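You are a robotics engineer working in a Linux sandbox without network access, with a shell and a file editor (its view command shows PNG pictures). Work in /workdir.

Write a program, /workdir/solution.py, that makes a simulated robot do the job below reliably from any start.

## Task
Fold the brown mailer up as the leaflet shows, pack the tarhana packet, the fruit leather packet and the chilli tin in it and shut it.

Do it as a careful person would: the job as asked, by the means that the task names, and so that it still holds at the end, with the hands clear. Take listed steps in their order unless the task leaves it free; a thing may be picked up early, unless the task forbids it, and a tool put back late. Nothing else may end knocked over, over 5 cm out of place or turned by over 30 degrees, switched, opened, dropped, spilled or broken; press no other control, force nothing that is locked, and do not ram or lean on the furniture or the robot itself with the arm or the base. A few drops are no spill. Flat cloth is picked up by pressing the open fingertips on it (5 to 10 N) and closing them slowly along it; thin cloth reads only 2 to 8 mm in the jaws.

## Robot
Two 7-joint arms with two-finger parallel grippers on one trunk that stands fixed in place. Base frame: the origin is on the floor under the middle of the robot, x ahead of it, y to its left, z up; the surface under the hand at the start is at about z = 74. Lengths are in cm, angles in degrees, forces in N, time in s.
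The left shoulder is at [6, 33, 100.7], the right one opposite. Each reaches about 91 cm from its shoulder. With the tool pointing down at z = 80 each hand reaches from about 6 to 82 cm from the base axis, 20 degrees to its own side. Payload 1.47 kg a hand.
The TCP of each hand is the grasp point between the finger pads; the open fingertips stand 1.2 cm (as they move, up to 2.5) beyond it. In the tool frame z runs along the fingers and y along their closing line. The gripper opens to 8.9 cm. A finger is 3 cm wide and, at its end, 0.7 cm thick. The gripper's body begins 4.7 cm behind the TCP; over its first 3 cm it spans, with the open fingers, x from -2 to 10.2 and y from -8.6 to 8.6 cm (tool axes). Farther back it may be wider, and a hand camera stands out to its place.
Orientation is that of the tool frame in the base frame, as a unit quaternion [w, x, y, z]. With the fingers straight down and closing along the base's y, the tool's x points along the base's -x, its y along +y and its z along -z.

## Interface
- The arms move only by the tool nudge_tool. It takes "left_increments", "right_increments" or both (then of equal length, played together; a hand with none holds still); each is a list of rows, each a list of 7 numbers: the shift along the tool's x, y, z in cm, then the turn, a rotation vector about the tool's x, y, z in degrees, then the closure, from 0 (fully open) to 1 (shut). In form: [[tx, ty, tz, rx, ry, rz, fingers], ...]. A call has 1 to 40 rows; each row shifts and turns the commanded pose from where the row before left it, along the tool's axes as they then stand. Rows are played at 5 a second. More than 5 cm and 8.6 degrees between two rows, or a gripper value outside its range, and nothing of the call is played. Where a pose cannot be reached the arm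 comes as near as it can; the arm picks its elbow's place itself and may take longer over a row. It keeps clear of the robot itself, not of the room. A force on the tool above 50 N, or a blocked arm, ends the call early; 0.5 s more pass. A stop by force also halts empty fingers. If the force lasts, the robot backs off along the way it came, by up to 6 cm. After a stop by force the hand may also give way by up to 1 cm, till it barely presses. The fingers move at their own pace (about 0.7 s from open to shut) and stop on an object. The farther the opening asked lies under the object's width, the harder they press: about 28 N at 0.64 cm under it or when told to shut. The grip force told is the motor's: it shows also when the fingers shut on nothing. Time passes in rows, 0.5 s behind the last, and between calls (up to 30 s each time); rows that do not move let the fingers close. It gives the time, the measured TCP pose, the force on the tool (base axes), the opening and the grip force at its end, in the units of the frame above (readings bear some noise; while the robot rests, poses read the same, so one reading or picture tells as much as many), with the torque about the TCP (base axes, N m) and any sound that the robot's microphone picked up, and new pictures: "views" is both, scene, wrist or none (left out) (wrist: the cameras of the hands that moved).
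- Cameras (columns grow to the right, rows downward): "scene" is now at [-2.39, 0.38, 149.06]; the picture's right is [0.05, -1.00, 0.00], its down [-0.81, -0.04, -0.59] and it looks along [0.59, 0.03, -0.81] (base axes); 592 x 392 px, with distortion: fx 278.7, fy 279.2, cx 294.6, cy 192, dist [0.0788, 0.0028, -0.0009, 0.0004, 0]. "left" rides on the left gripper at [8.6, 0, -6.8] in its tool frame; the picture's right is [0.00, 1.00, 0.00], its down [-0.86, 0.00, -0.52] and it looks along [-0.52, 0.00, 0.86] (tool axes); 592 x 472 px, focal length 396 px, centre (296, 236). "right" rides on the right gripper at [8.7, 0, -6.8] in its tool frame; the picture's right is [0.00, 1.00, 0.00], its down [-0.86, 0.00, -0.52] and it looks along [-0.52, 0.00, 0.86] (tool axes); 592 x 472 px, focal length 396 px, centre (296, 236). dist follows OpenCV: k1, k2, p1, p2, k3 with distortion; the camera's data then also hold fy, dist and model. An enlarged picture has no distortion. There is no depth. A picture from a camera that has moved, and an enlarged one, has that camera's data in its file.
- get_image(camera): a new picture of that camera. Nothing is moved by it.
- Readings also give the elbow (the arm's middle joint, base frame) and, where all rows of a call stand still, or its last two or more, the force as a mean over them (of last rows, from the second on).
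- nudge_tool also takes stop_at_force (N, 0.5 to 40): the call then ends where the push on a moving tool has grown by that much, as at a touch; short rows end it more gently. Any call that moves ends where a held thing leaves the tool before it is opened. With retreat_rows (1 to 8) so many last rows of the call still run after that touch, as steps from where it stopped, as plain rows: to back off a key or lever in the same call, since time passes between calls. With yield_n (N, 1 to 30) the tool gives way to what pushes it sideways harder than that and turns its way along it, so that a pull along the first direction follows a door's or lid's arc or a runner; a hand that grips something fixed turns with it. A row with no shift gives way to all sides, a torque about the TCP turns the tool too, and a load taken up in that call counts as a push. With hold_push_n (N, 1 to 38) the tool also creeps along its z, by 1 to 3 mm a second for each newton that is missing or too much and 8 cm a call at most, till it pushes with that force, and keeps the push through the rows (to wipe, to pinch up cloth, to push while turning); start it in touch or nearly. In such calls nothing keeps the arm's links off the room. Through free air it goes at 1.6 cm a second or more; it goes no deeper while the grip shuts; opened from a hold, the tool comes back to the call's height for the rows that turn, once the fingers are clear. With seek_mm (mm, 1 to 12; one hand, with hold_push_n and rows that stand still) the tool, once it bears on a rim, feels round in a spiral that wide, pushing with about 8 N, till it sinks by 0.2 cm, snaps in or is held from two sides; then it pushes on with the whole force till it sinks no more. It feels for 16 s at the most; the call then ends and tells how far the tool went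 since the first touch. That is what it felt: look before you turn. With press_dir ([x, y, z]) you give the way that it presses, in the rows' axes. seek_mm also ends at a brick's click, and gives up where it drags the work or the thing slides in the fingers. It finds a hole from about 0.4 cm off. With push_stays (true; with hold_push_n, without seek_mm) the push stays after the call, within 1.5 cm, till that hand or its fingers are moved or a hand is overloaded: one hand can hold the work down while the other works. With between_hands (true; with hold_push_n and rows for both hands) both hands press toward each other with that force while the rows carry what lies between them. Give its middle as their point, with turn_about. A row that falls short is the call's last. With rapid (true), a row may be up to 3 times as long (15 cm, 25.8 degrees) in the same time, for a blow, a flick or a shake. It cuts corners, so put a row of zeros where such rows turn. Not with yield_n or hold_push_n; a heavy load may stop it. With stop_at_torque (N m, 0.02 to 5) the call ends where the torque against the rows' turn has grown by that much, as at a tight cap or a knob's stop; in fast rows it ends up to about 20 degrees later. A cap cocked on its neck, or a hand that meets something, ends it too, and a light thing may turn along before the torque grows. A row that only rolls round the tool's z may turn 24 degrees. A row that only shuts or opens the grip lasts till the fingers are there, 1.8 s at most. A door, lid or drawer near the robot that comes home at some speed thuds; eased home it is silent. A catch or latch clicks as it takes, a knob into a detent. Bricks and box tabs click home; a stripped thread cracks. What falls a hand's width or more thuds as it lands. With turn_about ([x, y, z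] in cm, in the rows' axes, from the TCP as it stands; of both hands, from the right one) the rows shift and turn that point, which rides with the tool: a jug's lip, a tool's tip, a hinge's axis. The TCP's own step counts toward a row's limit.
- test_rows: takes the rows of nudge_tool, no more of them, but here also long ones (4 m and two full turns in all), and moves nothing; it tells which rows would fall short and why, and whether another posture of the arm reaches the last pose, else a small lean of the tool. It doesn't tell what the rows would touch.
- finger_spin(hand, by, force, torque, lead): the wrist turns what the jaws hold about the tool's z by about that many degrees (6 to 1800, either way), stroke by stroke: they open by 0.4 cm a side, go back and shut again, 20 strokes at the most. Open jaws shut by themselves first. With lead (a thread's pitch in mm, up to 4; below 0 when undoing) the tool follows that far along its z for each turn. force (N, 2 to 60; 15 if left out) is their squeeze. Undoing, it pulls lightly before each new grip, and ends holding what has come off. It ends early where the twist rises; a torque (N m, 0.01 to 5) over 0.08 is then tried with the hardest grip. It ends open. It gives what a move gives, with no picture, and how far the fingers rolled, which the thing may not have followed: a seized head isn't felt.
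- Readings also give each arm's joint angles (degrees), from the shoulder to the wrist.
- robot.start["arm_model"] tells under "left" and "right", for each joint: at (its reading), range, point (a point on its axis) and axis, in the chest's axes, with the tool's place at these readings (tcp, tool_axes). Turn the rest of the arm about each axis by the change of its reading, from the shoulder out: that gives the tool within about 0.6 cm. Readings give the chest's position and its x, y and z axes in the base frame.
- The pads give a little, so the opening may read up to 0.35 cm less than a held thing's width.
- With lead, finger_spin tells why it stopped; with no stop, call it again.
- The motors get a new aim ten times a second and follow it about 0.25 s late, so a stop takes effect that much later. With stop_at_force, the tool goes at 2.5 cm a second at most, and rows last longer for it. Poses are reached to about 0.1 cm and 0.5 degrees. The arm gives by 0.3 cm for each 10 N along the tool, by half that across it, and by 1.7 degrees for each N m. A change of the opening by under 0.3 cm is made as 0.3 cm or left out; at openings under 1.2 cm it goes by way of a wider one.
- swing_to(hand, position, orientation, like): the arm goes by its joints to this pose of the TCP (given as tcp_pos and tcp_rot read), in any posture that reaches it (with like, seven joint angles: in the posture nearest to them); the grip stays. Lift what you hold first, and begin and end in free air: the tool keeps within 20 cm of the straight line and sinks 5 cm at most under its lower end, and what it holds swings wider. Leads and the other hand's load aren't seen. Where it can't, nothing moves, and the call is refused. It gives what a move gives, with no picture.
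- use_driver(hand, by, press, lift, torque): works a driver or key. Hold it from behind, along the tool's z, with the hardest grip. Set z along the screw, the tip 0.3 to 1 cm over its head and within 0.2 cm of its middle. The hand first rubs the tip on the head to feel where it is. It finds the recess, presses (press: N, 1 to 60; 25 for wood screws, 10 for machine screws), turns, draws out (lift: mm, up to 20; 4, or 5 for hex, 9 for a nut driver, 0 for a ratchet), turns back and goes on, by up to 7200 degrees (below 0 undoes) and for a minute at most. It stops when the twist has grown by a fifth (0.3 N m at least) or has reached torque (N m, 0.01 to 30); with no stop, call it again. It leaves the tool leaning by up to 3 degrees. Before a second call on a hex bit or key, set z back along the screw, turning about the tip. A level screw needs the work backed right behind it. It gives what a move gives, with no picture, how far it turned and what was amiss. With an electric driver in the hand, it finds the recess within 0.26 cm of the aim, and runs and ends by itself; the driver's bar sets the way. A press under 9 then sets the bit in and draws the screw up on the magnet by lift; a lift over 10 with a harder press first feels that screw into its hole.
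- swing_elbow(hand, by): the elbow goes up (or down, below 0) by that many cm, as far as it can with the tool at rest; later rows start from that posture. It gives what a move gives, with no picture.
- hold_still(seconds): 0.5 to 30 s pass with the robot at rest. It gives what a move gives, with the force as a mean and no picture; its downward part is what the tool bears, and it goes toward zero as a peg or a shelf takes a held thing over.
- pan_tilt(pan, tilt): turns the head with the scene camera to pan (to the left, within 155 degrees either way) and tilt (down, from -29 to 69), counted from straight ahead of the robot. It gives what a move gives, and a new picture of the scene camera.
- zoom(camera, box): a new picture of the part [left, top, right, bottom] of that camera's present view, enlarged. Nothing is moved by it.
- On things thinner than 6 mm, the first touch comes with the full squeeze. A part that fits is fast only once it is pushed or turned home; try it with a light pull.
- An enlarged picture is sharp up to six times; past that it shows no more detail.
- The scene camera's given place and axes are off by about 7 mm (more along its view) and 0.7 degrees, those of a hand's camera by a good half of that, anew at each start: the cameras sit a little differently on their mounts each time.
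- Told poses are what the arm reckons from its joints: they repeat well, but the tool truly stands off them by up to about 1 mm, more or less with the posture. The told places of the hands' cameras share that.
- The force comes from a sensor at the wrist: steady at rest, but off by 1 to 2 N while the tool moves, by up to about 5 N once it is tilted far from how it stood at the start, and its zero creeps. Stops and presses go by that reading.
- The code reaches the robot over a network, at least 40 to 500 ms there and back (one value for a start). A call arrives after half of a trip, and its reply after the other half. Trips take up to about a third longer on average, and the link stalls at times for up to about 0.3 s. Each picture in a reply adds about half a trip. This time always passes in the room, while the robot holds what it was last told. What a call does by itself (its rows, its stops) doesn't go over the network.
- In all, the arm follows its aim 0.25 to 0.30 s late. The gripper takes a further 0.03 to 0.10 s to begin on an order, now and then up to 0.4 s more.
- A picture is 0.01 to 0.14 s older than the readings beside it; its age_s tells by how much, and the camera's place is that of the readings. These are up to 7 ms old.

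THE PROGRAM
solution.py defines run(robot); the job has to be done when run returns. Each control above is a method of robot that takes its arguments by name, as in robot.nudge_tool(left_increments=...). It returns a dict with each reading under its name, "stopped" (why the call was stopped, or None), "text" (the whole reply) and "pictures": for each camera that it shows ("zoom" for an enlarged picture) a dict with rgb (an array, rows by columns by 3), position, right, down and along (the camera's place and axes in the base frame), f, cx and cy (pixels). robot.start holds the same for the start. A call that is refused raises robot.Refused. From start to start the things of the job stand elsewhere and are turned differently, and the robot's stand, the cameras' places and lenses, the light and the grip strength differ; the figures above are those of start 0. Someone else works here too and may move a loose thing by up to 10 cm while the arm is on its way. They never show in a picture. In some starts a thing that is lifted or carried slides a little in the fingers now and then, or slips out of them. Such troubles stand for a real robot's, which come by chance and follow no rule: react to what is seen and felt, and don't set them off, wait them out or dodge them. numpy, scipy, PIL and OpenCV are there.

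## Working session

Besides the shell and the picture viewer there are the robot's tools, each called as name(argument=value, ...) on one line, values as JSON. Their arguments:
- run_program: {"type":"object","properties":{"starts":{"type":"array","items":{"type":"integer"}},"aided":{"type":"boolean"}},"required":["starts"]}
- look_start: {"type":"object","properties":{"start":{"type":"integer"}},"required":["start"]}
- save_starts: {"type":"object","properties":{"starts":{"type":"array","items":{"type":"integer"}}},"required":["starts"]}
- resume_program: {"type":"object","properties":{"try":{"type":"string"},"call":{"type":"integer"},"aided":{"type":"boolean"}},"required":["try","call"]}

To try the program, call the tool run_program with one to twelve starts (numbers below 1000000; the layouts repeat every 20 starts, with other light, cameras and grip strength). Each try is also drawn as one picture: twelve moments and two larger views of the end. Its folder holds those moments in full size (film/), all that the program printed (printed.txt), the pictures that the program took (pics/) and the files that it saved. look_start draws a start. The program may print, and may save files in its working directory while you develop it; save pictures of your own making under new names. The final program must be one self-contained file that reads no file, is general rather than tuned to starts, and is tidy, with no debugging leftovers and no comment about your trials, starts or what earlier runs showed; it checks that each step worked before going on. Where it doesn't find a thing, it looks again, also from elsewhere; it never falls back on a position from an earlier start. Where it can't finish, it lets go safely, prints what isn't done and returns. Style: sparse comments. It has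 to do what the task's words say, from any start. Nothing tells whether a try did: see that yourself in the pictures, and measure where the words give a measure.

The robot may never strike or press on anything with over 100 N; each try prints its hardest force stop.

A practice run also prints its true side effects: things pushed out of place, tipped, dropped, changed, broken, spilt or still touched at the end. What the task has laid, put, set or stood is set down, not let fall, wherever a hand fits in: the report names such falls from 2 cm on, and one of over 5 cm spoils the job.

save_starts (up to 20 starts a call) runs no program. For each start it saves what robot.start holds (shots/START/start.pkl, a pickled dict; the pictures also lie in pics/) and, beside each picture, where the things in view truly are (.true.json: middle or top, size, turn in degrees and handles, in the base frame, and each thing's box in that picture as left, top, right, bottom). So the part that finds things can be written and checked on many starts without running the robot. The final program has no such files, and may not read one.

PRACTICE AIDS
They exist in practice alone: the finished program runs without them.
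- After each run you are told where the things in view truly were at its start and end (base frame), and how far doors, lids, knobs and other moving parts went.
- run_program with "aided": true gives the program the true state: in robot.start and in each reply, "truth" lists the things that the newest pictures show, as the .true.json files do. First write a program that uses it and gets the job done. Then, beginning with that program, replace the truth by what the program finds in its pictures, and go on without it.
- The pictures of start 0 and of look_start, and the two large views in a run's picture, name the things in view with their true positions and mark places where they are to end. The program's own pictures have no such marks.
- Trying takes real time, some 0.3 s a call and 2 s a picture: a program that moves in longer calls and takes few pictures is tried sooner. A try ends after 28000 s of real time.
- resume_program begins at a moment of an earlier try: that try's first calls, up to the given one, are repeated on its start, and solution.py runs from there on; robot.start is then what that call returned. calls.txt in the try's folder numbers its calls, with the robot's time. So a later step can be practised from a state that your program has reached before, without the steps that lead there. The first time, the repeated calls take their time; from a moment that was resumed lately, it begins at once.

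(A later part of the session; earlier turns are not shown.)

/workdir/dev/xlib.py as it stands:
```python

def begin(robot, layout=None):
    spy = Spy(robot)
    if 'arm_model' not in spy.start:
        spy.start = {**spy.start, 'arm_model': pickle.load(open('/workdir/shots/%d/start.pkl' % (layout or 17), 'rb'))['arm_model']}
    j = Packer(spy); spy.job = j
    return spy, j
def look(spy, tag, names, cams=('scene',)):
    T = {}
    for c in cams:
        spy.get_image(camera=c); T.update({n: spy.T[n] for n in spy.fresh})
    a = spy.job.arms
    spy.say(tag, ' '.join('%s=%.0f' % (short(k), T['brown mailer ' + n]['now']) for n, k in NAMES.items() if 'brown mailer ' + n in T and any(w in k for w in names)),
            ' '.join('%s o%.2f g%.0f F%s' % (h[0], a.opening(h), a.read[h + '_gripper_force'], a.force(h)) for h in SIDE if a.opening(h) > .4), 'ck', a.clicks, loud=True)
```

```bash
cd /workdir && cat dev/shim.py dev/x5.py; cat dev/off.py; cat dev/ed.py
```

```text
import pickle, traceback, builtins
np.set_printoptions(precision=1, suppress=True, linewidth=200)
NAMES = {'front wall': 'front', 'back wall': 'back', 'lid': 'lid', 'tuck flap': 'flap'}
for h_ in SIDE:
    NAMES.update({h_ + ' front ear': h_ + ' front ear', h_ + ' back ear': h_ + ' back ear', h_ + ' outer wall': h_ + ' outer',
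                  h_ + ' wall top': h_ + ' top', h_ + ' inner wall': h_ + ' inner', h_ + ' lid wing': h_ + ' wing'})
def short(n): return {'front': 'F', 'back': 'B', 'lid': 'lid', 'flap': 'flap'}.get(n) or ''.join(w[0] for w in n.split())
class Spy:
    def __init__(s, robot):
        s.r, s.start, s.n, s.T, s.fresh, s.pics, s.job, s.log = robot, robot.start, 0, {}, [], [], None, open('log.txt', 'w')
        s.clock, s.Refused, s.stage, s.quiet = 0, robot.Refused, 'start', False
    def say(s, *a, loud=False):
        t = '[%d %.0fs] ' % (s.n, s.clock) + ' '.join(map(str, a)); builtins.print(t, file=s.log, flush=True)
        if loud: builtins.print(t[:170])
    def __getattr__(s, name):
        def call(**kw):
            s.n += 1
            try: r = getattr(s.r, name)(**kw)
            except Exception as e: s.say('REFUSED', name, str(e)[:300]); raise
            s.clock = r.get('clock', s.clock)
            if r.get('truth') and r.get('pictures'):
                s.fresh = [t['name'] for t in r['truth']]; s.T.update({t['name']: t for t in r['truth']})
            fn = '/'.join([f.name for f in traceback.extract_stack()[-9:-1] if f.name not in ('move', 'play', 'shift', 'run', 'w', '<module>', 'attempt', 'spied', 'main')][-3:])
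            for k, p in r.get('pictures', {}).items():
                q = dict(p); q['rgb'] = cv2.imencode('.jpg', p['rgb'][..., ::-1], [1, 97, cv2.IMWRITE_JPEG_SAMPLING_FACTOR, cv2.IMWRITE_JPEG_SAMPLING_FACTOR_444])[1].tobytes()
                s.pics.append(dict(n=s.n, cam=k, pic=q, truth=r.get('truth'), pose=s.job.pose, angles=dict(s.job.angles), mounts=dict(s.job.mounts), stage=s.stage, fn=fn, edge=s.job.edge))
            if r.get('heard'): s.say('heard', r['heard'], fn)
            if r.get('stopped') and 'as much as was asked' not in r['stopped']: s.say('STOP', fn, r['stopped'][:110])
            for l in r.get('text', '').split('\n'):
                if l and l.split(':')[0] not in r and not l.startswith(('truth', 'pic', 'stopped')): s.say('LINE', fn, l[:200])
            if name == 'nudge_tool':
                for h in SIDE:
                    if h + '_increments' in kw:
                        e = vec(*r[h + '_tcp_pos']) - s.job.arms.aim[h][0]; F = vec(*r[h + '_ft_force']); j = r[h + '_joint angles']
                        odd = not r['stopped'] and np.linalg.norm(e) > .5 + np.linalg.norm(F) / 18
                        s.say('   ', fn, h[0], 'e', e, 'F', F, 'o', r[h + '_opening'], r[h + '_gripper_force'], np.round(j).astype(int), 'OFF' if odd else '')
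            return r
        return call
    def truth(s, all=False):
        m = s.T.get('brown mailer'); j = s.job
        if j.pose is None: return 'no pose'
        o = 'pose %s (B%.0f lid%.0f)' % (j.pose, j.angles['back'], j.angles['lid'])
        if not m: return o + ' ' + ' '.join('%s=%.0f' % (short(k), a) for k, a in j.angles.items() if a and k not in ('back', 'lid'))
        o += ' err %s' % wrap(j.pose - vec(*m['centre'][:2], m['yaw']))
        for n, k in NAMES.items():
            t = s.T.get('brown mailer ' + n)
            if t and 'brown mailer ' + n in s.fresh and (abs(t['now'] - j.angles[k]) > 2.5 or k in ('back', 'lid') and t['now'] > 5): o += ' %s=%.0f/%.0f' % (short(k), t['now'], j.angles[k])
        return o
    def local(s, item):
        t, m = s.T.get(item.name), s.T.get('brown mailer')
        if t and m: return np.r_[(vec(*t['centre']) - vec(*m['centre'][:2], TABLE)) @ rot(UP, m['yaw']), wrap(t['yaw'] - m['yaw'] - 90, 180), t.get('tilt', 0)]
def watch(name):
    f = getattr(Packer, name)
    def w(self, *a, **k):
        r = f(self, *a, **k); spy = self.robot
        if name == 'locate': spy.say('locate', spy.truth())
        elif name == 'moved': spy.say('moved', r, spy.truth())
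        elif name == 'pick':
            t = spy.T.get(a[0].name); spy.say('pick', a[0].name, r, self.items[a[0]], t and (t['centre'], t['yaw']))
        elif name == 'seek':
            t = spy.T.get(a[0].name); spy.say('seek', a[0].name, self.items[a[0]], t and (t['centre'], t['yaw']))
        elif name == 'find_packed': spy.say('packed', a[0].name, r, spy.local(a[0]))
        else: spy.say(name, [getattr(x, 'name', x) for x in a if not isinstance(x, np.ndarray)], r)
        return r
    setattr(Packer, name, w)
for n_ in ('locate', 'draw', 'pick', 'stroke', 'pull', 'seek', 'calibrate', 'find_packed'): watch(n_)
PEEKS = globals().get('PEEKS', {})
_play = Arms.play
def play(self, ways, *a, **k):
    r = _play(self, ways, *a, **k); spy = self.robot
    names = [f.name for f in traceback.extract_stack()[-4:-1] if f.name not in ('move', 'shift')]
    if PEEK and names[-1] in PEEK and spy.T:
        hand = list(ways)[0]; T = {}
        for c in [hand if c == 'h' else c for c in PEEK[names[-1]].split()]:
            spy.get_image(camera=c); T.update({n: spy.T[n] for n in spy.fresh})
        o = ' '.join('%s=%.0f' % (short(k), T['brown mailer ' + n]['now']) for n, k in NAMES.items() if 'brown mailer ' + n in T and (k in ('back', 'lid', 'flap') or 'wing' in k))
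        p, R = self.pose(hand)
        if names[-1] in ('pack', 'park', 'carry_in', 'push'): o = ' '.join('%s %s t%s' % (i.name[:5], (vec(*T[i.name]['centre']) - p) @ R, T[i.name].get('tilt')) for i in ITEMS if i.name in T and np.linalg.norm(vec(*T[i.name]['centre']) - p) < 7)
        spy.say('peek', names[-1], hand[0], o, 'M', spy.T['brown mailer']['centre'], spy.T['brown mailer']['yaw'])
    return r
Arms.play = play
_attempt, _run = Packer.attempt, run
def attempt(self, step):
    spy = self.robot; spy.job = self; spy.stage = stage = getattr(step, '__name__', None) or step.func.__name__ + ' ' + str(getattr(step.args[0], 'name', step.args[0]))
    def spied():
        try: step()
        except Exception as e:
            spy.say('FAILED', stage, repr(e)[:90], '/'.join('%s:%d' % (f.name, f.lineno) for f in traceback.extract_tb(e.__traceback__)[2:] if f.name not in ('w', 'play')), loud=True); raise
    ok = _attempt(self, spied); spy.say('==', stage, ok, spy.truth())
    return ok and not (LAST and stage.startswith(LAST))
Packer.attempt = attempt
def print(*a): pass
def run(robot):
    spy = Spy(robot)
    try: _run(spy)
    finally: pickle.dump(spy.pics, open('pics.pkl', 'wb')); spy.say('END', spy.stage, loud=True)
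def run(robot):
    src, n, first, last = eval(ARG)
    spy, j = begin(robot, int(src.split('start')[1]) % 20); arms = j.arms
    P = [p for p in pickle.load(open('/workdir/runs/%s/pics.pkl' % src, 'rb')) if p['n'] > n][0]
    j.pose, j.edge, j.calibrated = P['pose'], P['edge'], True; j.angles.update(P['angles']); j.mounts.update(P['mounts'])
    j.room = np.where(MAP[..., 0] < j.edge + 38, 20., 0)
    for h in SIDE:
        if arms.gap[h] < .15: arms.gap[h] = 0
    j.view('scene')
    try:
        for words, step in j.steps()[first:last]:
            if not j.attempt(step): break
    finally:
        pickle.dump(spy.pics, open('pics.pkl', 'wb')); spy.say('END', spy.stage, loud=True)
import glob,pickle,sys,numpy as np,cv2
exec(''.join(open(f).read() for f in sorted(glob.glob('/workdir/src/[a-g]_*.py'))))
np.set_printoptions(precision=2,suppress=True,linewidth=200)
def pics(run):
    P=pickle.load(open(glob.glob('/workdir/runs/'+run+'*')[0]+'/pics.pkl','rb'))
    for p in P:
        if isinstance(p['pic']['rgb'],bytes): p['pic']['rgb']=cv2.imdecode(np.frombuffer(p['pic']['rgb'],np.uint8),1)[...,::-1].copy()
    return P
def mkview(p,mounts=None): return View(p['pic'],'scene' if p['cam']=='zoom' else p['cam'],mounts or {k:v.copy() for k,v in p['mounts'].items()})
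def tru(p,name):
    for t in p['truth'] or []:
        if t['name']==name: return t
def draw(view,body,state,reach=.6,k=2):
    im=cv2.resize(view.data['rgb'],None,fx=k,fy=k,interpolation=cv2.INTER_CUBIC)[...,::-1].copy()
    for f in body.faces(state): cv2.polylines(im,[((view.pixel(f)+.5)*k*16-8).astype(np.int32)],True,(255,0,0),1,cv2.LINE_AA,4)
    for q in find_edges(view,body,state,reach)[1]: cv2.circle(im,tuple(int(c) for c in (q+.5)*k),2,(0,255,0),-1)
    return im
def sheet(ims,cols=2,path='/workdir/v/a.png',scale=1):
    h=max(i.shape[0] for i in ims);w=max(i.shape[1] for i in ims);rows=-(-len(ims)//cols)
    o=np.zeros((h*rows,w*cols,3),np.uint8)
    for k,i in enumerate(ims): o[k//cols*h:k//cols*h+i.shape[0],k%cols*w:k%cols*w+i.shape[1]]=i
    cv2.imwrite(path,cv2.resize(o,None,fx=scale,fy=scale,interpolation=cv2.INTER_AREA))
def sub(p,*pairs):
    p='/workdir/'+p; s=open(p).read()
    for a,b in pairs:
        if isinstance(a,tuple):
            i=s.index(a[0]); j=s.index(a[1],i) if a[1] else len(s); s=s[:i]+b+s[j:]
        else:
            assert a in s,(p,a); s=s.replace(a,b)
    open(p,'w').write(s)
```

```bash
cd /workdir && grep -E "locate|calibrate|draw|pull|stroke" runs/071_start350/log.txt | grep -v "     " | cut -c1-150; ls runs/071_start350/film | head -40; ls runs/071_start350/pics | head -20
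```

```text
[5 7s] locate pose [ 70.3  -6.3 119.3] (B0 lid0) 
[20 38s] calibrate [] None
[25 38s] locate pose [ 69.1  -6.6 119.4] (B0 lid0) 
[63 104s] locate pose [ 69.1  -6.6 119.4] (B0 lid0) 
[64 104s] locate pose [ 69.1  -6.6 119.4] (B0 lid0) 
[81 138s] stroke [np.float64(39.0)] None
[82 138s] locate pose [ 59.1  -3.7 159. ] (B0 lid0) 
[99 163s] stroke [np.float64(12.0)] None
[100 163s] locate pose [ 59.4  -5.3 171.5] (B0 lid0) 
[118 203s] stroke [np.float64(99.0)] None
[121 203s] locate pose [  53.4    0.8 -111.2] (B0 lid0) 
[138 233s] stroke [np.float64(21.0)] None
[139 233s] locate pose [ 50.8   0.  -89. ] (B0 lid0) 
[154 257s] pull [] None
[155 257s] locate pose [ 44.8   0.  -90.2] (B0 lid0) 
[173 300s] locate pose [ 45.    0.  -89.9] (B0 lid0) F=81
[174 300s] locate pose [ 44.9  -0.  -89.9] (B0 lid0) F=81
[202 360s] locate pose [ 45.    0.7 -92.6] (B61 lid0) F=81
[203 360s] locate pose [ 45.    0.7 -92.6] (B61 lid0) F=81
[223 412s] locate pose [ 45.1   0.7 -92.6] (B96 lid0) F=81 lbe=-35 rbe=-35
[224 412s] locate pose [ 45.1   0.7 -92.6] (B96 lid0) F=81 lbe=-35 rbe=-35
[253 474s] locate pose [ 45.9  -0.1 -90.2] (B96 lid0) F=81 lfe=88 lbe=88 rbe=-35
[254 474s] locate pose [ 45.9  -0.1 -90.2] (B84 lid0) F=81 lfe=88 lbe=88 rbe=-35
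[283 538s] locate pose [ 45.8  -0.2 -90.6] (B84 lid0) F=81 lfe=88 lbe=88 rfe=88 rbe=88
[284 538s] locate pose [ 45.8  -0.2 -90.6] (B84 lid0) F=81 lfe=88 lbe=88 rfe=88 rbe=88
[329 633s] locate pose [ 46.   -0.4 -90. ] (B84 lid0) F=81 lfe=88 lbe=88 rfe=88 rbe=88 ro=48 rt=55 ri=46
[348 656s] locate pose [ 45.8  -0.  -90.5] (B84 lid0) F=81 lfe=88 lbe=88 rfe=88 rbe=88 ro=48 rt=55 ri=46
[367 679s] locate pose [ 46.    0.1 -89.8] (B84 lid0) F=81 lfe=88 lbe=88 rfe=88 rbe=88 ro=48 rt=55 ri=46
[386 703s] locate pose [ 46.    0.1 -89.9] (B84 lid0) F=81 lfe=88 lbe=88 rfe=88 rbe=88 ro=48 rt=55 ri=46
[405 726s] locate pose [ 45.9   0.  -90.2] (B84 lid0) F=81 lfe=88 lbe=88 rfe=88 rbe=88 ro=48 rt=55 ri=46
[424 750s] locate pose [ 46.1   0.  -89.8] (B84 lid0) F=81 lfe=88 lbe=88 rfe=88 rbe=88 ro=48 rt=55 ri=46
[443 773s] locate pose [ 46.    0.1 -89.9] (B84 lid0) F=81 lfe=88 lbe=88 rfe=88 rbe=88 ro=48 rt=55 ri=46
00_0s.png
01_43s.png
02_65s.png
03_119s.png
04_176s.png
05_243s.png
06_342s.png
07_418s.png
08_509s.png
09_637s.png
10_707s.png
11_793s.png
000_left.json
000_left.png
000_right.json
000_right.png
000_scene.json
000_scene.png
004_scene.json
004_scene.png
005_scene.json
005_scene.png
006_zoom.json
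006_zoom.png
007_zoom.json
007_zoom.png
011_left.json
011_left.png
015_left.json
015_left.png
020_right.json
020_right.png
```

```bash
cd /workdir && cat src/b_see.py
```

```text
# Colours are log(R/G), log(B/G), counted from the table's, which takes out each camera's cast.
BROWN, TIN_LID = vec(.40, -.42), vec(.24, -.2)


class View:
    """One picture, with the running estimate of how its camera sits on its mount."""

    def __init__(self, picture, camera, mounts):
        self.data, self.camera, self.mounts = picture, camera, mounts
        rgb = cv2.GaussianBlur(picture['rgb'].astype(np.float32), (0, 0), .8) + 2
        self.size = rgb.shape[:2]
        colour = np.log(rgb[..., [0, 2]] / rgb[..., 1:2])
        lit = (rgb[..., 1] > 35) & (rgb.max(2) < 252)
        blue = (colour[..., 1] - colour[..., 0])[lit]
        near = abs(blue - np.percentile(blue, 97)) < .15
        self.colour = colour - np.median(colour[lit][near], 0)
        self.light = np.log(rgb[..., 1] / np.median(rgb[..., 1][lit][near]))
        self.colour[(self.light > .55) & (self.like((0, 0)) < .2)] = TIN_LID  # glare
        self.table = self.like((0, 0)) < .13
        self.brown = self.like(BROWN) < .13

    def like(self, colour):
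        return np.linalg.norm(self.colour - colour, axis=2)

    def frame(self, mount=None):
        mount = self.mounts[self.camera] if mount is None else mount
        R = np.column_stack([self.data[k] for k in ('right', 'down', 'along')])
        return self.data['position'] + R @ mount[:3], R @ cv2.Rodrigues(np.radians(mount[3:]))[0]

    def pixel(self, points, mount=None):
        eye, R = self.frame(mount)
        d = (points - eye) @ R
        z = np.maximum(d[..., 2], 1)
        x, y, c = d[..., 0] / z, d[..., 1] / z, self.data
        if c.get('dist') is not None:
            k1, k2, p1, p2, k3 = c['dist']
            r = x * x + y * y
            x, y = x * k + 2 * p1 * x * y + p2 * (r + 2 * x * x), y * k + p1 * (r + 2 * y * y) + 2 * p2 * x * y
        return np.stack([c['cx'] + c['f'] * x, c['cy'] + c.get('fy', c['f']) * y], -1)

    def sample(self, image, pixels, outside=0):
        xy = pixels.astype(np.float32)
        return cv2.remap(image.astype(np.float32), xy[..., 0], xy[..., 1], cv2.INTER_LINEAR,
                         borderValue=(outside,) * 3)

    def scale(self, point):
        eye, R = self.frame()
        return self.data['f'] / ((point - eye) @ R[:, 2])

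    def cover(self, faces):
        mask = np.zeros(self.size, np.uint8)
        for face in faces:
            cv2.fillPoly(mask, [np.clip(self.pixel(face) * 16, -1e6, 1e6).astype(np.int32)], 1, shift=4)
        return mask

    def plan(self, image, height=0):
        """The image as it lies on the map of the table."""
        return self.sample(image, self.pixel(MAP + UP * height))


CELL = .5
MAP = np.dstack(np.meshgrid(np.arange(10, 125, CELL), np.arange(-90, 90, CELL), [TABLE], indexing='ij'))


def cell(points):
    index = np.rint((np.asarray(points)[..., :2] - MAP[0, 0, :2]) / CELL).astype(int)
    return np.clip(index[..., 0], 0, MAP.shape[0] - 1), np.clip(index[..., 1], 0, MAP.shape[1] - 1)


class Mailer:
    """Shape of the mailer; its state is the pose, then the angles of the folds named in `free`."""
    contrast, extent = np.linalg.norm(BROWN), 80
    rims = {name: rim(p[5]) for name, p in PANELS.items()}

    def __init__(self, angles=None, free=()):
        self.angles, self.free = dict(angles or {}), list(free)

    def moves(self, state):
        M, c = placed(state)
        moves = folded({**self.angles, **dict(zip(self.free, state[3:]))})
        return {name: (M @ moves[name][0], M @ moves[name][1] + c) for name in PANELS}

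    def faces(self, state):
        return [np.array([(u, v, w) for u, v in PANELS[name][5]]) @ R.T + t
                for name, (R, t) in self.moves(state).items() for w in (0, CARD)]

    def edges(self, state, eye):
        """Points that may lie on the silhouette, with their tangents and outward ways."""
        out = []
        for name, (R, t) in self.moves(state).items():
            points, way = self.rims[name][0] @ R.T + t, self.rims[name][1] @ R.T
            sight = eye - points
            lift = CARD / 2 * (1 - np.sign((sight * way).sum(1)) * np.sign(sight @ R[:, 2]))
            out.append((points + lift[:, None] * R[:, 2], np.cross(way, R[:, 2]), way))
        return [np.vstack(part) for part in zip(*out)]

    def owns(self, colour):
        return np.linalg.norm(colour - BROWN, axis=-1) < .17

    def evidence(self, view):
        return view.brown * 1. - view.table


class Item:
    """A packet or tin standing on the table; `hue` bounds the colour that tells it from the others."""
    contrast, extent = .3, 32

    def __init__(self, name, size, hue, least):
        self.name, (self.length, self.width, self.height), self.hue, self.least = name, size, hue, least
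        self.round = self.length == self.width
        a = np.linspace(0, 2 * np.pi, 24, endpoint=False)
        shape = np.c_[np.cos(a), np.sin(a)] if self.round else vec((1, -1), (1, 1), (-1, 1), (-1, -1))
        self.outline = np.c_[shape * size[:2] / 2, np.zeros(len(shape))]
        self.rim = rim(self.outline[:, :2], .3)

    def faces(self, state):
        M, c = placed(state)
        foot = self.outline @ M.T + c
        top = foot + UP * self.height
        return [foot, top] + [np.array([foot[k - 1], foot[k], top[k], top[k - 1]]) for k in range(len(foot))]

    def edges(self, state, eye):
        M, c = placed(state)
        points, way = self.rim[0] @ M.T + c, self.rim[1] @ M.T
        return points + (((eye - points) * way).sum(1) < 0)[:, None] * UP * self.height, np.cross(way, UP), way

    def owns(self, colour):
        return np.linalg.norm(colour, axis=-1) > .17

    def tint(self, colour):
        return (colour[..., 0] > self.hue[0]) & (colour[..., 1] > self.hue[1]) & (colour[..., 1] < self.hue[2])

    def evidence(self, view):
        others = np.any([item.tint(view.colour) for item in ITEMS if item is not self], 0)
        return np.select([self.tint(view.colour), view.table, others | view.brown], [2., -1., 0.], .6)


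class Packed:
    """The top of an item that lies in the mailer, `level` above the table."""
    extent = 16

    def __init__(self, item, level):
        self.item, self.level = item, level

    def faces(self, state):
        return [self.item.faces(state)[1] + self.level * UP]

    def evidence(self, view):
        own = self.item.tint(view.colour) | (self.item.round & (view.like(TIN_LID) < .2) & ~view.table)
        return np.select([view.like(BROWN) < .08, own], [-.5, 1.], 0.)


LEATHER = Item('fruit leather packet', (9.5, 4., 2.), (.38, -.04, 1), .2)
TIN = Item('chilli tin', (5.2, 5.2, 3.), (.5, -.36, -.05), .02)
TARHANA = Item('tarhana packet', (9.5, 5.2, 2.8), (.53, -2, -.38), .2)
ITEMS = (LEATHER, TIN, TARHANA)


def find_edges(view, body, state, reach):
    """Where the body's silhouette truly meets the table in this view, within `reach` cm of its model."""
    points, along, out = body.edges(state, view.frame()[0])
    at = view.pixel(points)
    normal = (view.pixel(points + .05 * along) - at)[:, ::-1] * (1, -1)
    normal /= np.linalg.norm(normal, axis=1, keepdims=True) + 1e-9
    normal *= np.sign(((view.pixel(points + .05 * out) - at) * normal).sum(1))[:, None]
    scale = view.scale(points.mean(0))
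    band = int(np.clip(.3 * scale, 3, 6))
    beyond = at[:, None] + normal[:, None] * vec(2.5, band + 2)[:, None]
    index = np.flatnonzero(view.sample(view.cover(body.faces(state)), beyond, 1).max(1) < .1)
    if not len(index):
        return index, at[:0], at[:0], scale, 0
    at, normal, n = at[index], normal[index], int(reach * scale) + 2
    steps = np.arange(-n - band, n + band + 1.)
    colour = view.sample(view.colour, at[:, None] + normal[:, None] * steps[:, None], 9)
    apart = np.linalg.norm(colour, axis=2)
    level = np.minimum(apart / body.contrast, 1)

    def runs(values, start):
        return np.mean([values[:, band + k:band + k + 2 * n + 1] for k in range(start, start + band - 1)], 0)

    valid = (runs(apart, 2) < .14) & (runs(body.owns(colour), -band) > .6)
    fall = (runs(level, 1 - band) - runs(level, 1)) * valid
    best = np.argmax(fall - .15 * abs(steps[band:-band]) / n, 1)
    rows = np.arange(len(index))
    window = level[rows[:, None], best[:, None] + np.arange(2 * band + 1)]
    high, low = window[:, :2].mean(1), window[:, -2:].mean(1)
    share = (window - low[:, None]) / np.maximum(high - low, .1)[:, None]
    offset = best - n - band - .5 + share.sum(1)
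    good = fall[rows, best] > .4
    unhidden = (view.sample(view.table | view.brown, beyond[index])[:, 1] > .5) | good
    return index[good], (at + normal * offset[:, None])[good], normal[good], scale, max(unhidden.sum(), .5 * len(index))


def fit(body, state, views, spread, reaches=(1.5, .7, .35), calibrate=False):
    """Fits the state (and the cameras' mounts) to the silhouette; also gives the share of it that was found."""
    start, size, mounts = np.array(state, float), len(state), views[0].mounts
    cameras = sorted({view.camera for view in views}) if calibrate else []
    x = np.concatenate([start] + [mounts[c] for c in cameras])
    prior = np.r_[start, np.zeros(6 * len(cameras))]
    sigma = np.concatenate([spread] + [(.6 if c == 'scene' else .35) * vec(1, 1, 2, 1, 1, 1) for c in cameras])

    def mount(x, camera):
        return x[size + 6 * cameras.index(camera):][:6] if calibrate else None

    def misses(x):
        return np.concatenate([
            ((view.pixel(body.edges(x[:size], view.frame()[0])[0][index], mount(x, view.camera)) - at)
             * normal).sum(1) / scale for view, (index, at, normal, scale, _) in zip(views, found)])

    for reach in reaches:
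        found = [find_edges(view, body, x[:size], reach) for view in views]
        if sum(len(f[0]) for f in found) < 8:
            return start, 0.
        soft = reach / 5

        def residuals(x):
            d = misses(x) / soft
            return np.r_[np.sign(d) * np.sqrt(np.log1p(d * d)) * .4, (x - prior) / sigma]

        x = x + least_squares(lambda d: residuals(x + d - 1), np.ones(len(x)), diff_step=1e-3, max_nfev=12).x - 1
        for camera in cameras:
            mounts[camera] = mount(x, camera)
    return x[:size], (abs(misses(x)) < .3 + 1 / found[0][3]).sum() / sum(f[4] for f in found)


def search(view, body, state, turns, within=None):
    """Slides the body's shadow over the map, at each of these turns, to where it matches best."""
    seen = view.plan(body.evidence(view))
    eye, faces, best = view.frame()[0], body.faces(state), None
    centre, half = vec(*state[:2], TABLE), body.extent
    allowed = np.ones(seen.shape, bool) if within is None else within
    for turn in turns:
        mask = np.zeros((2 * half + 1,) * 2, np.uint8)
        for face in faces:
            p = (face - centre) @ rot(UP, turn).T + centre
            p = eye + (p - eye) * ((eye[2] - TABLE) / (eye[2] - p[:, 2:]))
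            cv2.fillPoly(mask, [np.rint((p - centre)[:, 1::-1] / CELL + half).astype(np.int32)], 1)
        pattern = 2. * mask - cv2.dilate(mask, np.ones((5, 5)))
        score = cv2.filter2D(seen, -1, pattern.astype(np.float32), borderType=cv2.BORDER_CONSTANT)
        at = np.unravel_index(np.where(allowed, score, -np.inf).argmax(), score.shape)
        if best is None or score[at] > best[0]:
            best = score[at], MAP[at][:2], turn
    return np.r_[best[1], wrap(state[2] + best[2]), state[3:]]


def judge(views, pose, options):
    """Of these sets of fold angles, the one whose silhouette fits best; the first one wins a near tie."""
    def wrong(angles):
        faces = Mailer(angles).faces(pose)
        return sum(np.where(view.cover(faces), view.table, view.brown).sum() / view.scale(placed(pose)[1]) ** 2
                   for view in views) - 2 * (angles is options[0])

    return min(options, key=wrong)


def find_item(view, item, near, within):
    """Pose of the item in this view, or None."""
    state = vec(*near[:2], 0)
    for _ in range(2):
        state = search(view, item, state, [0] if item.round else range(0, 180, 10), within)
    state, share = fit(item, state, [view], [2, 2, 15], (1.2, .6, .4))
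    inside = view.cover(item.faces(state)) > 0
    plain = item.round and view.camera != 'scene' and share > .8
    if share > .4 and view.table[inside].mean() < .25 and (plain or item.tint(view.colour[inside]).mean() > item.least):
        return state
```

```bash
cd /workdir && cat build.py; grep -n "def begin" -A14 dev/*.py | head -40; cat dev/x6.py
```

```text
"""build.py [dev [LAST]] ; env PEEK="fn:cams,fn:cams" (cams: scene h left right). No args -> final solution.py"""
import sys,glob,py_compile,os
src=''.join(open(f).read() for f in sorted(glob.glob('/workdir/src/[a-g]_*.py')))
if len(sys.argv)>1:
    peek=dict(p.split(':') for p in os.environ.get('PEEK','').split(',') if p)
    src+='\nLAST,PEEK=%r,%r\n'%((sys.argv[2:]+[None])[0],peek)+open('/workdir/dev/shim.py').read()
if os.environ.get('X'): src+='\nARG=%r\n'%os.environ.get('ARG','')+open('/workdir/dev/xlib.py').read()+open(os.environ['X']).read()
open('/workdir/solution.py','w').write(src); py_compile.compile('/workdir/solution.py',doraise=True)
dev/xlib.py:2:def begin(robot, layout=None):
dev/xlib.py-3-    spy = Spy(robot)
dev/xlib.py-4-    if 'arm_model' not in spy.start:
dev/xlib.py-5-        spy.start = {**spy.start, 'arm_model': pickle.load(open('/workdir/shots/%d/start.pkl' % (layout or 17), 'rb'))['arm_model']}
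dev/xlib.py-6-    j = Packer(spy); spy.job = j
dev/xlib.py-7-    return spy, j
dev/xlib.py-8-def look(spy, tag, names, cams=('scene',)):
dev/xlib.py-9-    T = {}
dev/xlib.py-10-    for c in cams:
dev/xlib.py-11-        spy.get_image(camera=c); T.update({n: spy.T[n] for n in spy.fresh})
dev/xlib.py-12-    a = spy.job.arms
dev/xlib.py-13-    spy.say(tag, ' '.join('%s=%.0f' % (short(k), T['brown mailer ' + n]['now']) for n, k in NAMES.items() if 'brown mailer ' + n in T and any(w in k for w in names)),
dev/xlib.py-14-            ' '.join('%s o%.2f g%.0f F%s' % (h[0], a.opening(h), a.read[h + '_gripper_force'], a.force(h)) for h in SIDE if a.opening(h) > .4), 'ck', a.clicks, loud=True)
def run(robot):
    src, n, first, last = eval(ARG)
    spy, j = begin(robot, int(src.split('start')[1]) % 20); arms = j.arms
    P = [p for p in pickle.load(open('/workdir/runs/%s/pics.pkl' % src, 'rb')) if p['n'] > n][0]
    j.pose, j.edge, j.calibrated = P['pose'], P['edge'], True; j.angles.update(P['angles']); j.mounts.update(P['mounts'])
    j.room = np.where(MAP[..., 0] < j.edge + 38, 20., 0)
    for h in SIDE:
        if arms.gap[h] < .15: arms.gap[h] = 0
    j.view('scene')
    try:
        for words, step in j.steps()[first:last]:
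            if not j.attempt(step): break
    finally:
        pickle.dump(spy.pics, open('pics.pkl', 'wb')); spy.say('END', spy.stage, loud=True)
_sq, done_ = Packer.squeeze, set()
def sq(self, hand, along):
    if hand in done_: return _sq(self, hand, along)
    done_.add(hand); arms, s = self.arms, SIDE[hand]
    arms.move(hand, *[self.tip((s * (9.47 - max(gap, 1) / 2), along, 1), DOWN, gap) for gap in (2.2, 2.2, 1.7, 1.7, 1.4, 1.4, 1.03)], *wait(3), step=.4)
    for _ in range(4):
        if arms.opening(hand) > 1.2: arms.rest(3); arms.move(hand, *grip(arms.opening(hand) + .4, 3), *grip(1.03, 4))
    self.robot.say('short squeeze', arms.opening(hand), loud=True)
    arms.move(hand, self.over_wall(hand, along, 1.5, 3), *wait(3), self.over_wall(hand, along, 8, 3))
Packer.squeeze = sq
```

```bash
cd /workdir && cat src/e_open.py src/g_shut.py
```

```text
LEANS = [(pitch, tilt) for pitch in (0, 12, 24, 36, 48) for tilt in (0, 6, -6, 12, -12)]

# A stroke turns the blank about one pressing finger while the other hand pushes an edge. Places are u + iv.
PUSHES = [(18.3 * s + 5.85j * t, -1j * t) for s in (-1, 1) for t in (-1, 1)]
PUSHES += [push for s in (-1, 1) for push in ((20.95 * s, -s), (12.85 * s + 19.2j, -s),
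                                              (3.5 * s + 28.45j, -1j), (6 * s - 11.62j, 1j))]
PIVOTS = [u + 1j * v for u in (-6, 0, 6) for v in (-8, -3, 3, 9, 15, 21)] + [-13, 13, -18, 18]
STROKES = np.array([(pivot, edge - 1.55 * way, way) for pivot in PIVOTS for edge, way in PUSHES
                    if abs(edge - pivot) > 14 and abs(((edge - pivot) / way).imag) > 11])
LEVERS = ((STROKES[:, 0] - STROKES[:, 1]) / STROKES[:, 2]).imag
CORNERS = np.array(whole([(3, -11.6), (8, -11.6), (13, -11), (14.8, -9), (21, -5.7), (21, 0), (21, 5.7), (14.8, 10),
                          (13, 17), (13, 21.5), (7.5, 27.7), (2.5, 28.5)])) @ (1, 1j)


class Layout(Bench):
    """Clears the items to the sides and lays the blank square, its front wall over the table's edge."""

    def parking(self, item, slack=0.):
        """Cells of the map where the item is out of the way and within easy reach."""
        s = -np.sign(self.items[item][1])
        x, y = MAP[..., 0], MAP[..., 1]
        good = (self.room > 7 - slack) & (x > self.edge + 8 - slack) & (-s * y > 38 - slack)
        good &= np.hypot(x - 6, y + 33 * s) < 64
        if not self.angles['front']:
            good &= np.linalg.norm(MAP - self.at(0, 5.5, 0), axis=2) > 32 - slack
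        for other, state in self.items.items():
            if other is not item:
                good &= np.hypot(x - state[0], y - state[1]) > 13 - slack
        return good

    def park(self, item):
        arms, hand = self.arms, self.pick(item, .7, LEANS)
        if hand is None:
            raise Stuck('cannot reach the ' + item.name)
        state, (p, R) = self.items[item], arms.aim[hand]
        cost = np.hypot(MAP[..., 0] - self.edge - 12, abs(MAP[..., 1]) - 41)
        cost += 100 * sum(~self.parking(item, slack) for slack in (0, 2, 4))
        here, there = vec(*state[:2], TABLE), MAP[np.unravel_index(cost.argmin(), cost.shape)]
        turn = bearing(there - shoulder(hand)) - bearing(here - shoulder(hand))
        goal, S = there + rot(UP, turn) @ (p - here), rot(UP, turn) @ R
        arms.move(hand, (p + 4.5 * UP, R, None), (goal + 4.5 * UP, S, None))
        self.check_load()
        arms.move(hand, (goal + 2 * UP, S, None))
        self.set_down(goal, 2.4)
        self.items[item] = vec(*there[:2], state[2] + turn)
        arms.move(hand, (goal - 9 * S[:, 2], S, None), *grip(WIDE, 1))

    def clear_table(self):
        self.locate()
        for item in sorted(ITEMS, key=lambda item: -abs(self.items[item][1])):
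            self.seek(item)
            if not self.parking(item, 2)[cell(self.items[item])]:
                self.park(item)

    def pullable(self, poses, margin=0):
        x, y, askew = poses[..., 0], abs(poses[..., 1]), abs(wrap(poses[..., 2] + 90))
        return ((askew < 8 - 2 * margin) & (x > self.edge + 7 + .3 * askew + margin) & (y < 14 - margin)
                & (np.hypot(x + 3, y + 15) < 70 - margin))

    def strokes_from(self, pose, room, least):
        """The poses that one stroke can lead to, each with its row of STROKES and its angle."""
        def world(points):
            return complex(*pose[:2]) + np.exp(1j * np.radians(pose[2])) * points

        def clearance(points):
            return room[cell(np.stack([points.real, points.imag], -1))]

        pivot, finger = world(STROKES[:, :1]), world(STROKES[:, 1:2])
        angles = np.sign(LEVERS)[:, None] * np.arange(0, 110, 3)
        spin = np.exp(1j * np.radians(angles))
        at, middle, centre = (pivot + spin * (p - pivot) for p in (finger, world(5.5j), world(0)))
        s = np.sign((pivot - finger).imag)
        good = (pivot.real > self.edge + 3) & (abs(pivot - 6 - 33j * s) < 77) & (middle.real > self.edge + 8)
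        good &= (at.real > self.edge + 4) & (abs(at - 6 + 33j * s) < 68) & ((pivot - at).imag * s > 6)
        good = np.logical_and.accumulate(good & (clearance(at) > 5), 1)
        rows, columns = np.nonzero(good)
        good[good] = clearance(pivot[rows] + spin[rows, columns, None] * (world(CORNERS) - pivot[rows])).min(1) > least
        good = np.logical_and.accumulate(good, 1) & (abs(angles) > 5)
        poses = np.c_[centre[good].real, centre[good].imag, wrap(pose[2] + angles[good])]
        return poses, np.nonzero(good)[0], angles[good]

    def plan_stroke(self):
        """First of the fewest strokes that bring the blank where it can be drawn to the edge (a beam search)."""
        room = self.room.copy()
        for state in self.items.values():
            room = np.minimum(room, np.linalg.norm(MAP[..., :2] - state[:2], axis=2) - 5)
        least = min(1.5, min(room[cell(self.at(c.real, c.imag, 0))] for c in CORNERS) - .6)
        beam = [(self.pose, None, 0)]
        for _ in range(6):
            found = []
            for pose, first, effort in beam:
                poses, rows, angles = self.strokes_from(pose, room, least)
                firsts = np.c_[rows, angles] if first is None else np.tile(first, (len(rows), 1))
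                found.append(np.c_[poses, firsts, effort + 100 / abs(LEVERS[rows])])
            found = np.vstack(found)
            if not len(found):
                return None
            middle = found[:, 0] + 1j * found[:, 1] + 5.5j * np.exp(1j * np.radians(found[:, 2]))
            done = self.pullable(found, 2)
            cost = abs(wrap(found[:, 2] + 90)) + 1.5 * abs(middle - self.edge - 18) + found[:, 5] - 1000 * done
            found = found[np.argsort(cost)]
            if done.any():
                pivot, finger, normal = STROKES[int(found[0, 3])]
                return (self.at(pivot.real, pivot.imag, 0), self.at(finger.real, finger.imag, 0),
                        self.way(normal.real, normal.imag, 0), found[0, 4])
            kept = np.sort(np.unique(np.rint(found[:, :3] / (3, 3, 12)), axis=0, return_index=True)[1])[:120]
            beam = [(row[:3], row[3:5], row[5]) for row in found[kept]]

    def stroke(self, pivot, finger, normal, angle):
        hand = 'right' if finger[1] < pivot[1] else 'left'
        arms, holder, s, angle = self.arms, OTHER[hand], SIDE[hand], 1.04 * angle + np.sign(angle)
        slant = unit(unit(pivot - shoulder(holder)) - .6 * s * Y)
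        press = lean(30, slant, slant)
        pin = pivot - press @ vec(-1.35, 0, tip_depth(0)), press, 0.
        halfway = rot(UP, angle / 2)
        R = lean(0, X, normal * np.sign(halfway @ normal @ vec(1, -.5 * s, 0)))
        start = finger - 1.2 * normal + UP * tip_depth(0)
        self.ready(holder, (pin[0] + 5 * UP, press, 0.))
        self.ready(hand, (start + 5 * UP, R, 0.))
        self.confirm()
        arms.touch(hand, (start, R, 0.))
        self.hold(holder, (pin[0] + CARD * UP, press, 0.), .3)
        end = finger + UP * (tip_depth(0) + .02)
        arms.move(hand, *[(pivot + rot(UP, a) @ (end - pivot), rot(UP, a) @ R, 0.)
                          for a in np.linspace(0, angle, int(abs(angle) / 4) + 2)], step=1.2)
        arms.shift(hand, .5 * UP - rot(UP, angle) @ normal)
        arms.play({h: [(arms.aim[h][0] + 8 * UP, None, None)] for h in SIDE})
        self.pose = np.r_[(pivot + rot(UP, angle) @ (self.at(0, 0, 0) - pivot))[:2], wrap(self.pose[2] + angle)]
        self.retire(hand, holder)

    def pull(self):
        """Draws the blank to the table's edge by the back edges of its two side flaps."""
        arms, R = self.arms, lean(0, Y, Y)
        for hand, s in SIDE.items():
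            self.ready(hand, self.tip((18.3 * s, 8.8, 5), R))
        self.confirm()
        for hand, s in SIDE.items():
            arms.touch(hand, self.tip((18.3 * s, 8.8, 0), R))
        start, goal, ways = self.pose, vec(self.edge + 7.3, self.pose[1], -90), {hand: [] for hand in SIDE}
        for f in np.linspace(0, 1, 12):
            self.pose = start + f * (goal - start)
            for hand, s in SIDE.items():
                ways[hand].append(self.tip((18.3 * s, 7.35, .02), R))
        arms.play(ways, step=.8)
        arms.play({hand: [self.tip((18.3 * s, 8, w), R) for w in (.5, 10)] for hand, s in SIDE.items()})
        self.retire(*SIDE)

    def square_up(self):
        for _ in range(10):
            self.locate()
            x, y, yaw = self.pose - (self.edge, 0, -90)
            if 5.5 < x < 8.5 and abs(wrap(yaw)) < 4 and abs(y) < 15:
                return
            if self.pullable(self.pose):
                self.pull()
                continue
            stroke = self.plan_stroke()
            if stroke is None:
                break
            self.stroke(*stroke)
        raise Stuck('cannot lay the blank square at the edge of the table')


# fingertips' height on the item, where it is set down (u, v, w), where it is to end (u); all keep clear of the wings
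PACKING = {TIN: (1.3, (2, -2.6, CARD), 4.5), TARHANA: (1.5, (-2.3, .8, CARD), -2.3),
           LEATHER: (.6, (-2.3, .8, CARD + TARHANA.height), -2.3)}
ELBOW_ROOM, TRIES = 28, 8
# lid's angle, flap's angle and the hand's pitch, as the flap is squeezed in behind the front wall
TUCK = ((50, 30, -15), (50, 45, -9), (50, 55, -4), (50, 65, 2), (51, 75, 8), (52, 86, 13), (53, 97, 17),
        (54, 108, 20), (56, 113, 20), (60, 115, 20), (64, 114, 20), (67, 113, 20), (70, 111, 20), (73, 106, 20))


class Packer(Folder):
    def on_wall(self, hand, off=0.):
        """Both fingers lie across the top of a side wall, or `off` from it."""
        s = SIDE[hand]
        return self.tip(((8.7 + off) * s, 0, 7.4 + off), lean(87, -s * X, UP), 5)

    def find_packed(self, item, level):
        """Place (u, v) and turn of the item if it is seen in the mailer."""
        view = self.close_up(np.array([self.at(u, v, w) for u in (-10, 10) for v, w in ((-7, 0), (7, 6))]))
        body, local = Packed(item, level), (MAP - self.at(0, 0, 0)) @ rot(UP, self.pose[2])
        within = (abs(local[..., 0]) < 8) & (abs(local[..., 1]) < 5)
        state = search(view, body, self.pose + (0, 0, 90), [0] if item.round else range(-90, 90, 5), within)
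        if (body.evidence(view)[view.cover(body.faces(state)) > 0] > 0).mean() > .2:
            return np.r_[local[cell(state)][:2], wrap(state[2] - self.pose[2] - 90)]

    def draw(self, hand, y):
        """Takes the mailer by a side wall and draws it to `y` from the middle."""
        at_wall = partial(self.over_wall, hand, -1.5)
        self.ready(hand, at_wall(11, 3))
        self.confirm()
        self.straddle(hand, -1.5, 4)
        self.arms.move(hand, *grip(.7))
        self.check_pinch(hand)
        self.pose = self.middle() + (0, y, 0)
        self.arms.move(hand, at_wall(4, .7), step=.8, turn=2)
        self.arms.move(hand, at_wall(4.3, 3), *wait(3), at_wall(11, 3))
        self.retire(hand)
        self.locate()

    def centre(self):
        x, y, yaw = self.pose - self.middle()
        if np.hypot(x, y) > 3.5 or abs(wrap(yaw)) > 8:
            self.draw('right' if y > 0 else 'left', 0)

    def held(self, foot, turn=0):
        """Way point that brings the bottom of the held item to `foot`."""
        hand, item, *_ = self.load
        return self.tip(foot + PACKING[item][0] * UP, rot(UP, -SIDE[hand] * turn) @ DOWN, self.arms.gap[hand])

    def make_way(self, item):
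        """An item that lies too near the mailer for the hand is parked afresh, with the mailer drawn aside."""
        y = self.items[item][1]
        if abs(y - self.pose[1]) < ELBOW_ROOM - 2:
            away = np.sign(self.pose[1] - y)
            self.draw('left' if away > 0 else 'right', np.clip(y + away * ELBOW_ROOM, -18, 18))
            self.seek(item)
        if abs(y) < ELBOW_ROOM - 2:
            self.park(item)
            self.retire(*SIDE)
        self.centre()

    def fetch(self, item):
        """Brings the item from the table over the side wall; gives the hand."""
        arms, (tips, (u, v, w), _) = self.arms, PACKING[item]
        self.seek(item)
        self.make_way(item)
        hand = self.pick(item, tips)
        if hand is None:
            self.park(item)
            hand = self.pick(item, tips)
        if hand is None:
            raise Stuck('cannot reach the ' + item.name)
        s, lane = SIDE[hand], min(v, -.3)
        arms.shift(hand, 3 * UP)
        arms.travel(hand, *self.held((ELBOW_ROOM * s, lane, 4), 25))
        self.check_load()
        self.confirm()
        arms.move(hand, self.held((20 * s, lane, 4), 12), self.held((17 * s, lane, 7.2), 6),
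                  self.held((u, lane, 7.2)), self.held((u, v, w + 1.5)))
        return hand

    def take_up(self, item, u, v, turn):
        """Lifts an item that has fallen into the mailer; one that lies by a wall is first pushed off it."""
        arms, hand, (tips, spot, _) = self.arms, 'right' if u > 0 else 'left', PACKING[item]
        s, v = SIDE[hand], np.clip(v, -3.3, 1)
        self.ready(hand, self.tip((u, v, 12), DOWN))
        if abs(u) + item.width / 2 > 5.3:
            self.slide(hand, v, 8.3 * s, 5.6 * s, 4.4)
            raise Stuck('the %s lay by a wall' % item.name)
        p, R, _ = self.tip((u, v, spot[2] + tips), rot(UP, np.clip(turn, -20, 20)) @ DOWN, item.width)
        size = self.grasp(hand, item, p, R, 1.2)
        if size is None:
            raise Stuck('cannot get hold of the ' + item.name)
        if size == item.height:
            out, S = p + self.way((ELBOW_ROOM + 2) * s - u, 1 - v, 0), self.held(spot, 30)[1]
            arms.move(hand, (p + 7 * UP, R, None), ((p + out) / 2 + 7 * UP, None, None), (out + 2 * UP, S, None))
            arms.move(hand, (out - (spot[2] + .4) * UP, None, None), step=.4, stop_at_force=3)
            self.tip_over()
            raise Stuck('the %s stood on edge' % item.name)
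        arms.move(hand, (p + 1.5 * UP, R, None), self.held(spot + 1.5 * UP), step=1)
        return hand

    def slide(self, hand, v, start, end, gap=0.):
        """Pushes with the back of a finger from u = start to end; an open hand goes astride the side wall."""
        arms, holder, d = self.arms, OTHER[hand], np.sign(end - start)
        above, top, down = (self.tip((start - d * gap / 2, v, w), DOWN, gap) for w in (8, 6.2, 2.8))
        self.ready(holder, self.on_wall(holder, 2.5))
        arms.move(hand, above, *wait(3), top)
        arms.move(hand, down, step=.5, stop_at_force=3)
        self.hold(holder, self.on_wall(holder), .5)
        p = arms.aim[hand][0] + self.way(end - start, 0, 0)
        arms.move(hand, (arms.aim[hand][0] - .2 * UP, None, None), (p - .2 * UP, None, None), step=.5)
        arms.move(hand, (p + self.way(-.4 * d, 0, .5), None, None), (p + self.way(-.4 * d, 0, 6), None, None))
        arms.move(holder, self.on_wall(holder, 3))

    def pack(self, item):
        _, spot, goal = PACKING[item]
        u, v, w = spot

        def in_place():
            return place is not None and (self.failures > TRIES - 3 or abs(place[0] - goal) < 1.1 and not self.fallen)

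        self.locate()
        place = self.find_packed(item, w) if self.failures else None
        if not in_place():
            hand = self.fetch(item) if place is None else self.take_up(item, *place)
            self.check_load()
            self.set_down(self.held(spot)[0], .5)
            self.arms.move(hand, self.tip((u, v, 8), DOWN, self.arms.gap[hand]), step=1.5)
            if goal > u:
                self.slide(hand, v, u - item.width / 2 - 1.4, goal - item.width / 2 - .65)
            self.arms.move(hand, self.tip((u, -1, 11), DOWN), self.tip((20 * SIDE[hand], -2, 16), DOWN), step=4)
            self.retire(*SIDE)
            self.locate()
            place = self.find_packed(item, w)
        if not in_place():
            raise Stuck('the %s is not in its place in the mailer' % item.name)
        self.centre()
        del self.items[item]

    def fold_wing(self, hand, top=157):
        """Bends a wing of the standing lid in, while the other hand pinches the lid's top."""
        arms, s, holder, wing = self.arms, SIDE[hand], OTHER[hand], hand + ' wing'
        self.locate(free=['lid'])
        hinge, out, along, _ = panel('flap', self.angles)
        p = hinge - out - 2.5 * s * along
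        held = rot(X, bearing(out[[2, 1]]) * -1) @ lean(25, s * X, s * X)
        self.ready(holder, self.tip(p - 10 * held[:, 2], held, 4))
        self.confirm()
        arms.move(holder, self.tip(p - .6 * held[:, 2], held, 4), step=2)
        arms.move(holder, self.tip(p, held), *wait(4))
        self.check_pinch(holder)
        R = lean(60, -s * X, Y)

        def outside(angle, clear=0.):
            key = (-1.3 * np.clip((90 - angle) / 20, -1, 1), 0, 0)
            return bear(wing, {**self.angles, wing: angle}, R, 3.7, .5, key=key, clear=clear)

        first = self.angles[wing]
        start = outside(first, 1.)
        self.ready(hand, self.tip(start + vec(7 * s, 0, 3), R))
        arms.move(hand, self.tip(start + vec(4 * s, 0, 1), R), self.tip(start, R), step=2.5)
        arms.move(hand, *[self.tip(outside(a), R) for a in (*np.arange(first, top, 10), top)], *wait(2), step=1)
        arms.rest(4)
        arms.move(hand, *[self.tip(outside(a), R) for a in np.arange(top, 69, -10)], step=1.5)
        arms.shift(hand, self.way(8 * s, 0, 2))
        arms.move(holder, self.tip(p - .4 * held[:, 2], held, 3), *wait(3), self.tip(p - 10 * held[:, 2], held, 3))
        self.retire(*SIDE)
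        self.locate(*({wing: angle} for angle in (90, 70, 55, 30, 0)))
        if self.angles[wing] < 80:
            raise Stuck('the %s still stands out' % wing)

    def crease_flap(self):
        """Turns the flap down in a pinch. It is left springy, for its spring keeps the lid shut."""
        arms = self.arms
        self.locate({'flap': 0}, {'flap': 58}, free=['lid'])
        if self.angles['flap']:
            return

        def pinch(lid, flap, out=1.6, gap=0.):
            hinge, e, along, _ = panel('flap', {**self.angles, 'lid': lid, 'flap': flap})
            return self.tip(hinge + out * e + along, orient(-e, -along), gap)

        lid = self.angles['lid']
        self.ready('right', pinch(lid, 0, 9, 4))
        self.ready('left', self.on_wall('left', 2.5))
        self.confirm()
        self.hold('left', self.on_wall('left'), .6)
        arms.move('right', pinch(lid, 0, 2.1, 4), step=2)
        arms.move('right', pinch(lid, 0), *wait(4))
        self.check_pinch('right')
        arms.move('right', *[pinch(lid + (-44 - lid) * f, 110 * f) for f in np.linspace(0, 1, 23)], step=1.5)
        arms.rest(3.5)
        arms.move('right', *[pinch(k - 44, 110 - .68 * k) for k in range(4, 66, 5)], *wait(5), pinch(14, 66),
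                  pinch(10, 66, 2.2, 4), *wait(3), pinch(10, 66, 7, 4))
        arms.move('right', self.tip((14, -4, 23), lean(30, Y, -X), 4), step=4)
        arms.move('left', self.on_wall('left', 3))
        self.retire(*SIDE)
        self.locate({'flap': 58}, {'flap': 0}, free=['lid'])
        if not self.angles['flap']:
            raise Stuck('the flap still stands straight')

    def measure_lid(self):
        states = [(90, 90), (82, 98), (74, 100)] + [(lid, 58) for lid in range(-5, 66, 5)]
        self.locate({}, *({'lid': lid, 'flap': flap} for lid, flap in states), side='right')

    def close_lid(self):
        """Straddles lid and flap, squeezes the flap in behind the front wall and presses the lid home."""
        arms = self.arms

        def axes(pitch):
            R = rot(X, pitch) @ lean(0, Y, -X)
            return R, R[:, 1] * np.sign(R[1, 1])

        def on_lid(lid, out, gap, pitch=0):
            (hinge, e, _, normal), (R, back) = panel('lid', {**self.angles, 'lid': lid}), axes(pitch)
            return self.tip(hinge + out * e - CARD / 2 * normal - back * gap / 2 + X, R, gap)

        def astride(lid, flap, pitch):
            angles = {**self.angles, 'lid': lid, 'flap': flap}
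            (hinge, _, _, normal), (R, back) = panel('lid', angles), axes(pitch)
            fold, e, _, inside = panel('flap', angles)
            p = fold + 3.8 * e - CARD / 2 * inside
            gap = ((p - hinge) @ normal + CARD / 2) / -(back @ normal)
            return self.tip(p + back * gap / 2 + X, R, gap)

        if self.failures:
            self.measure_lid()
        lid = self.angles['lid']
        if lid > 85:
            return
        tilt = [on_lid(a, 9 + .026 * a, 8.8, -.3 * a) for a in np.linspace(min(lid - 4, 45), 50, 11)]
        p, R, gap = tilt[0]
        self.ready('right', (p + self.way(0, 1, 10), R, gap))
        self.ready('left', self.on_wall('left', 2.5))
        self.confirm()
        self.hold('left', self.on_wall('left'), .6)
        if lid < 70:
            arms.move('right', (p + self.way(0, 1, 0), R, gap))
            arms.move('right', *tilt, *wait(2), step=1)
            arms.move('right', *[astride(*a) for a in TUCK[:-1]], *wait(2), step=.5)
            if arms.force('right')[2] > 12:
                raise Stuck('the flap has caught on the front wall')
            arms.move('right', astride(*TUCK[-1]), *wait(2), on_lid(76, 7.5, 8, 12), step=.5)
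        arms.move('right', on_lid(max(80, lid - 8), 8.5, 8, 5), on_lid(84, 9, 8), on_lid(87, 9, 8), step=.7)
        arms.move('right', on_lid(96, 9, 8), step=.2, stop_at_force=12)
        arms.rest(8)
        arms.shift('right', 10 * UP)
        arms.move('left', self.on_wall('left', 3))
        self.retire(*SIDE)
        self.angles.update(lid=90, flap=90)
        self.measure_lid()
        if self.angles['lid'] < 85:
            raise Stuck('the lid has come open again')

    def steps(self):
        return [
            ('look over the table', self.survey),
            ('make room', self.clear_table),
            ('fold up the front wall', self.raise_front),
            ('fold up the back wall', self.raise_back),
            ('set the back wall square', self.set_back),
            *(('fold in the %s ears' % hand, partial(self.fold_ears, hand)) for hand in ('left', 'right')),
            *(('roll in the %s wall' % hand, partial(self.fold_side, hand)) for hand in ('right', 'left')),
            *(('pack the ' + item.name, partial(self.pack, item)) for item in PACKING),
            *(('fold the %s wing' % hand, partial(self.fold_wing, hand)) for hand in ('right', 'left')),
            ('fold the flap', self.crease_flap),
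            ('shut the lid', self.close_lid),
        ]

    def attempt(self, step):
        """Runs a step; after a failure it lets go and starts that step afresh. Tells whether it worked."""
        for self.failures in range(TRIES):
            try:
                step()
                return True
            except (Stuck, self.robot.Refused) as trouble:
                print('Trouble:', trouble)
            try:
                self.let_go()
            except (Stuck, self.robot.Refused) as trouble:
                print('Trouble while letting go:', trouble)
        return False


def run(robot):
    job = Packer(robot)
    steps = job.steps()
    for done, (_, step) in enumerate(steps):
        if not job.attempt(step):
            print('Not done:', ', '.join(words for words, _ in steps[done:]))
            return
    print('The mailer is folded, packed and shut.')
```

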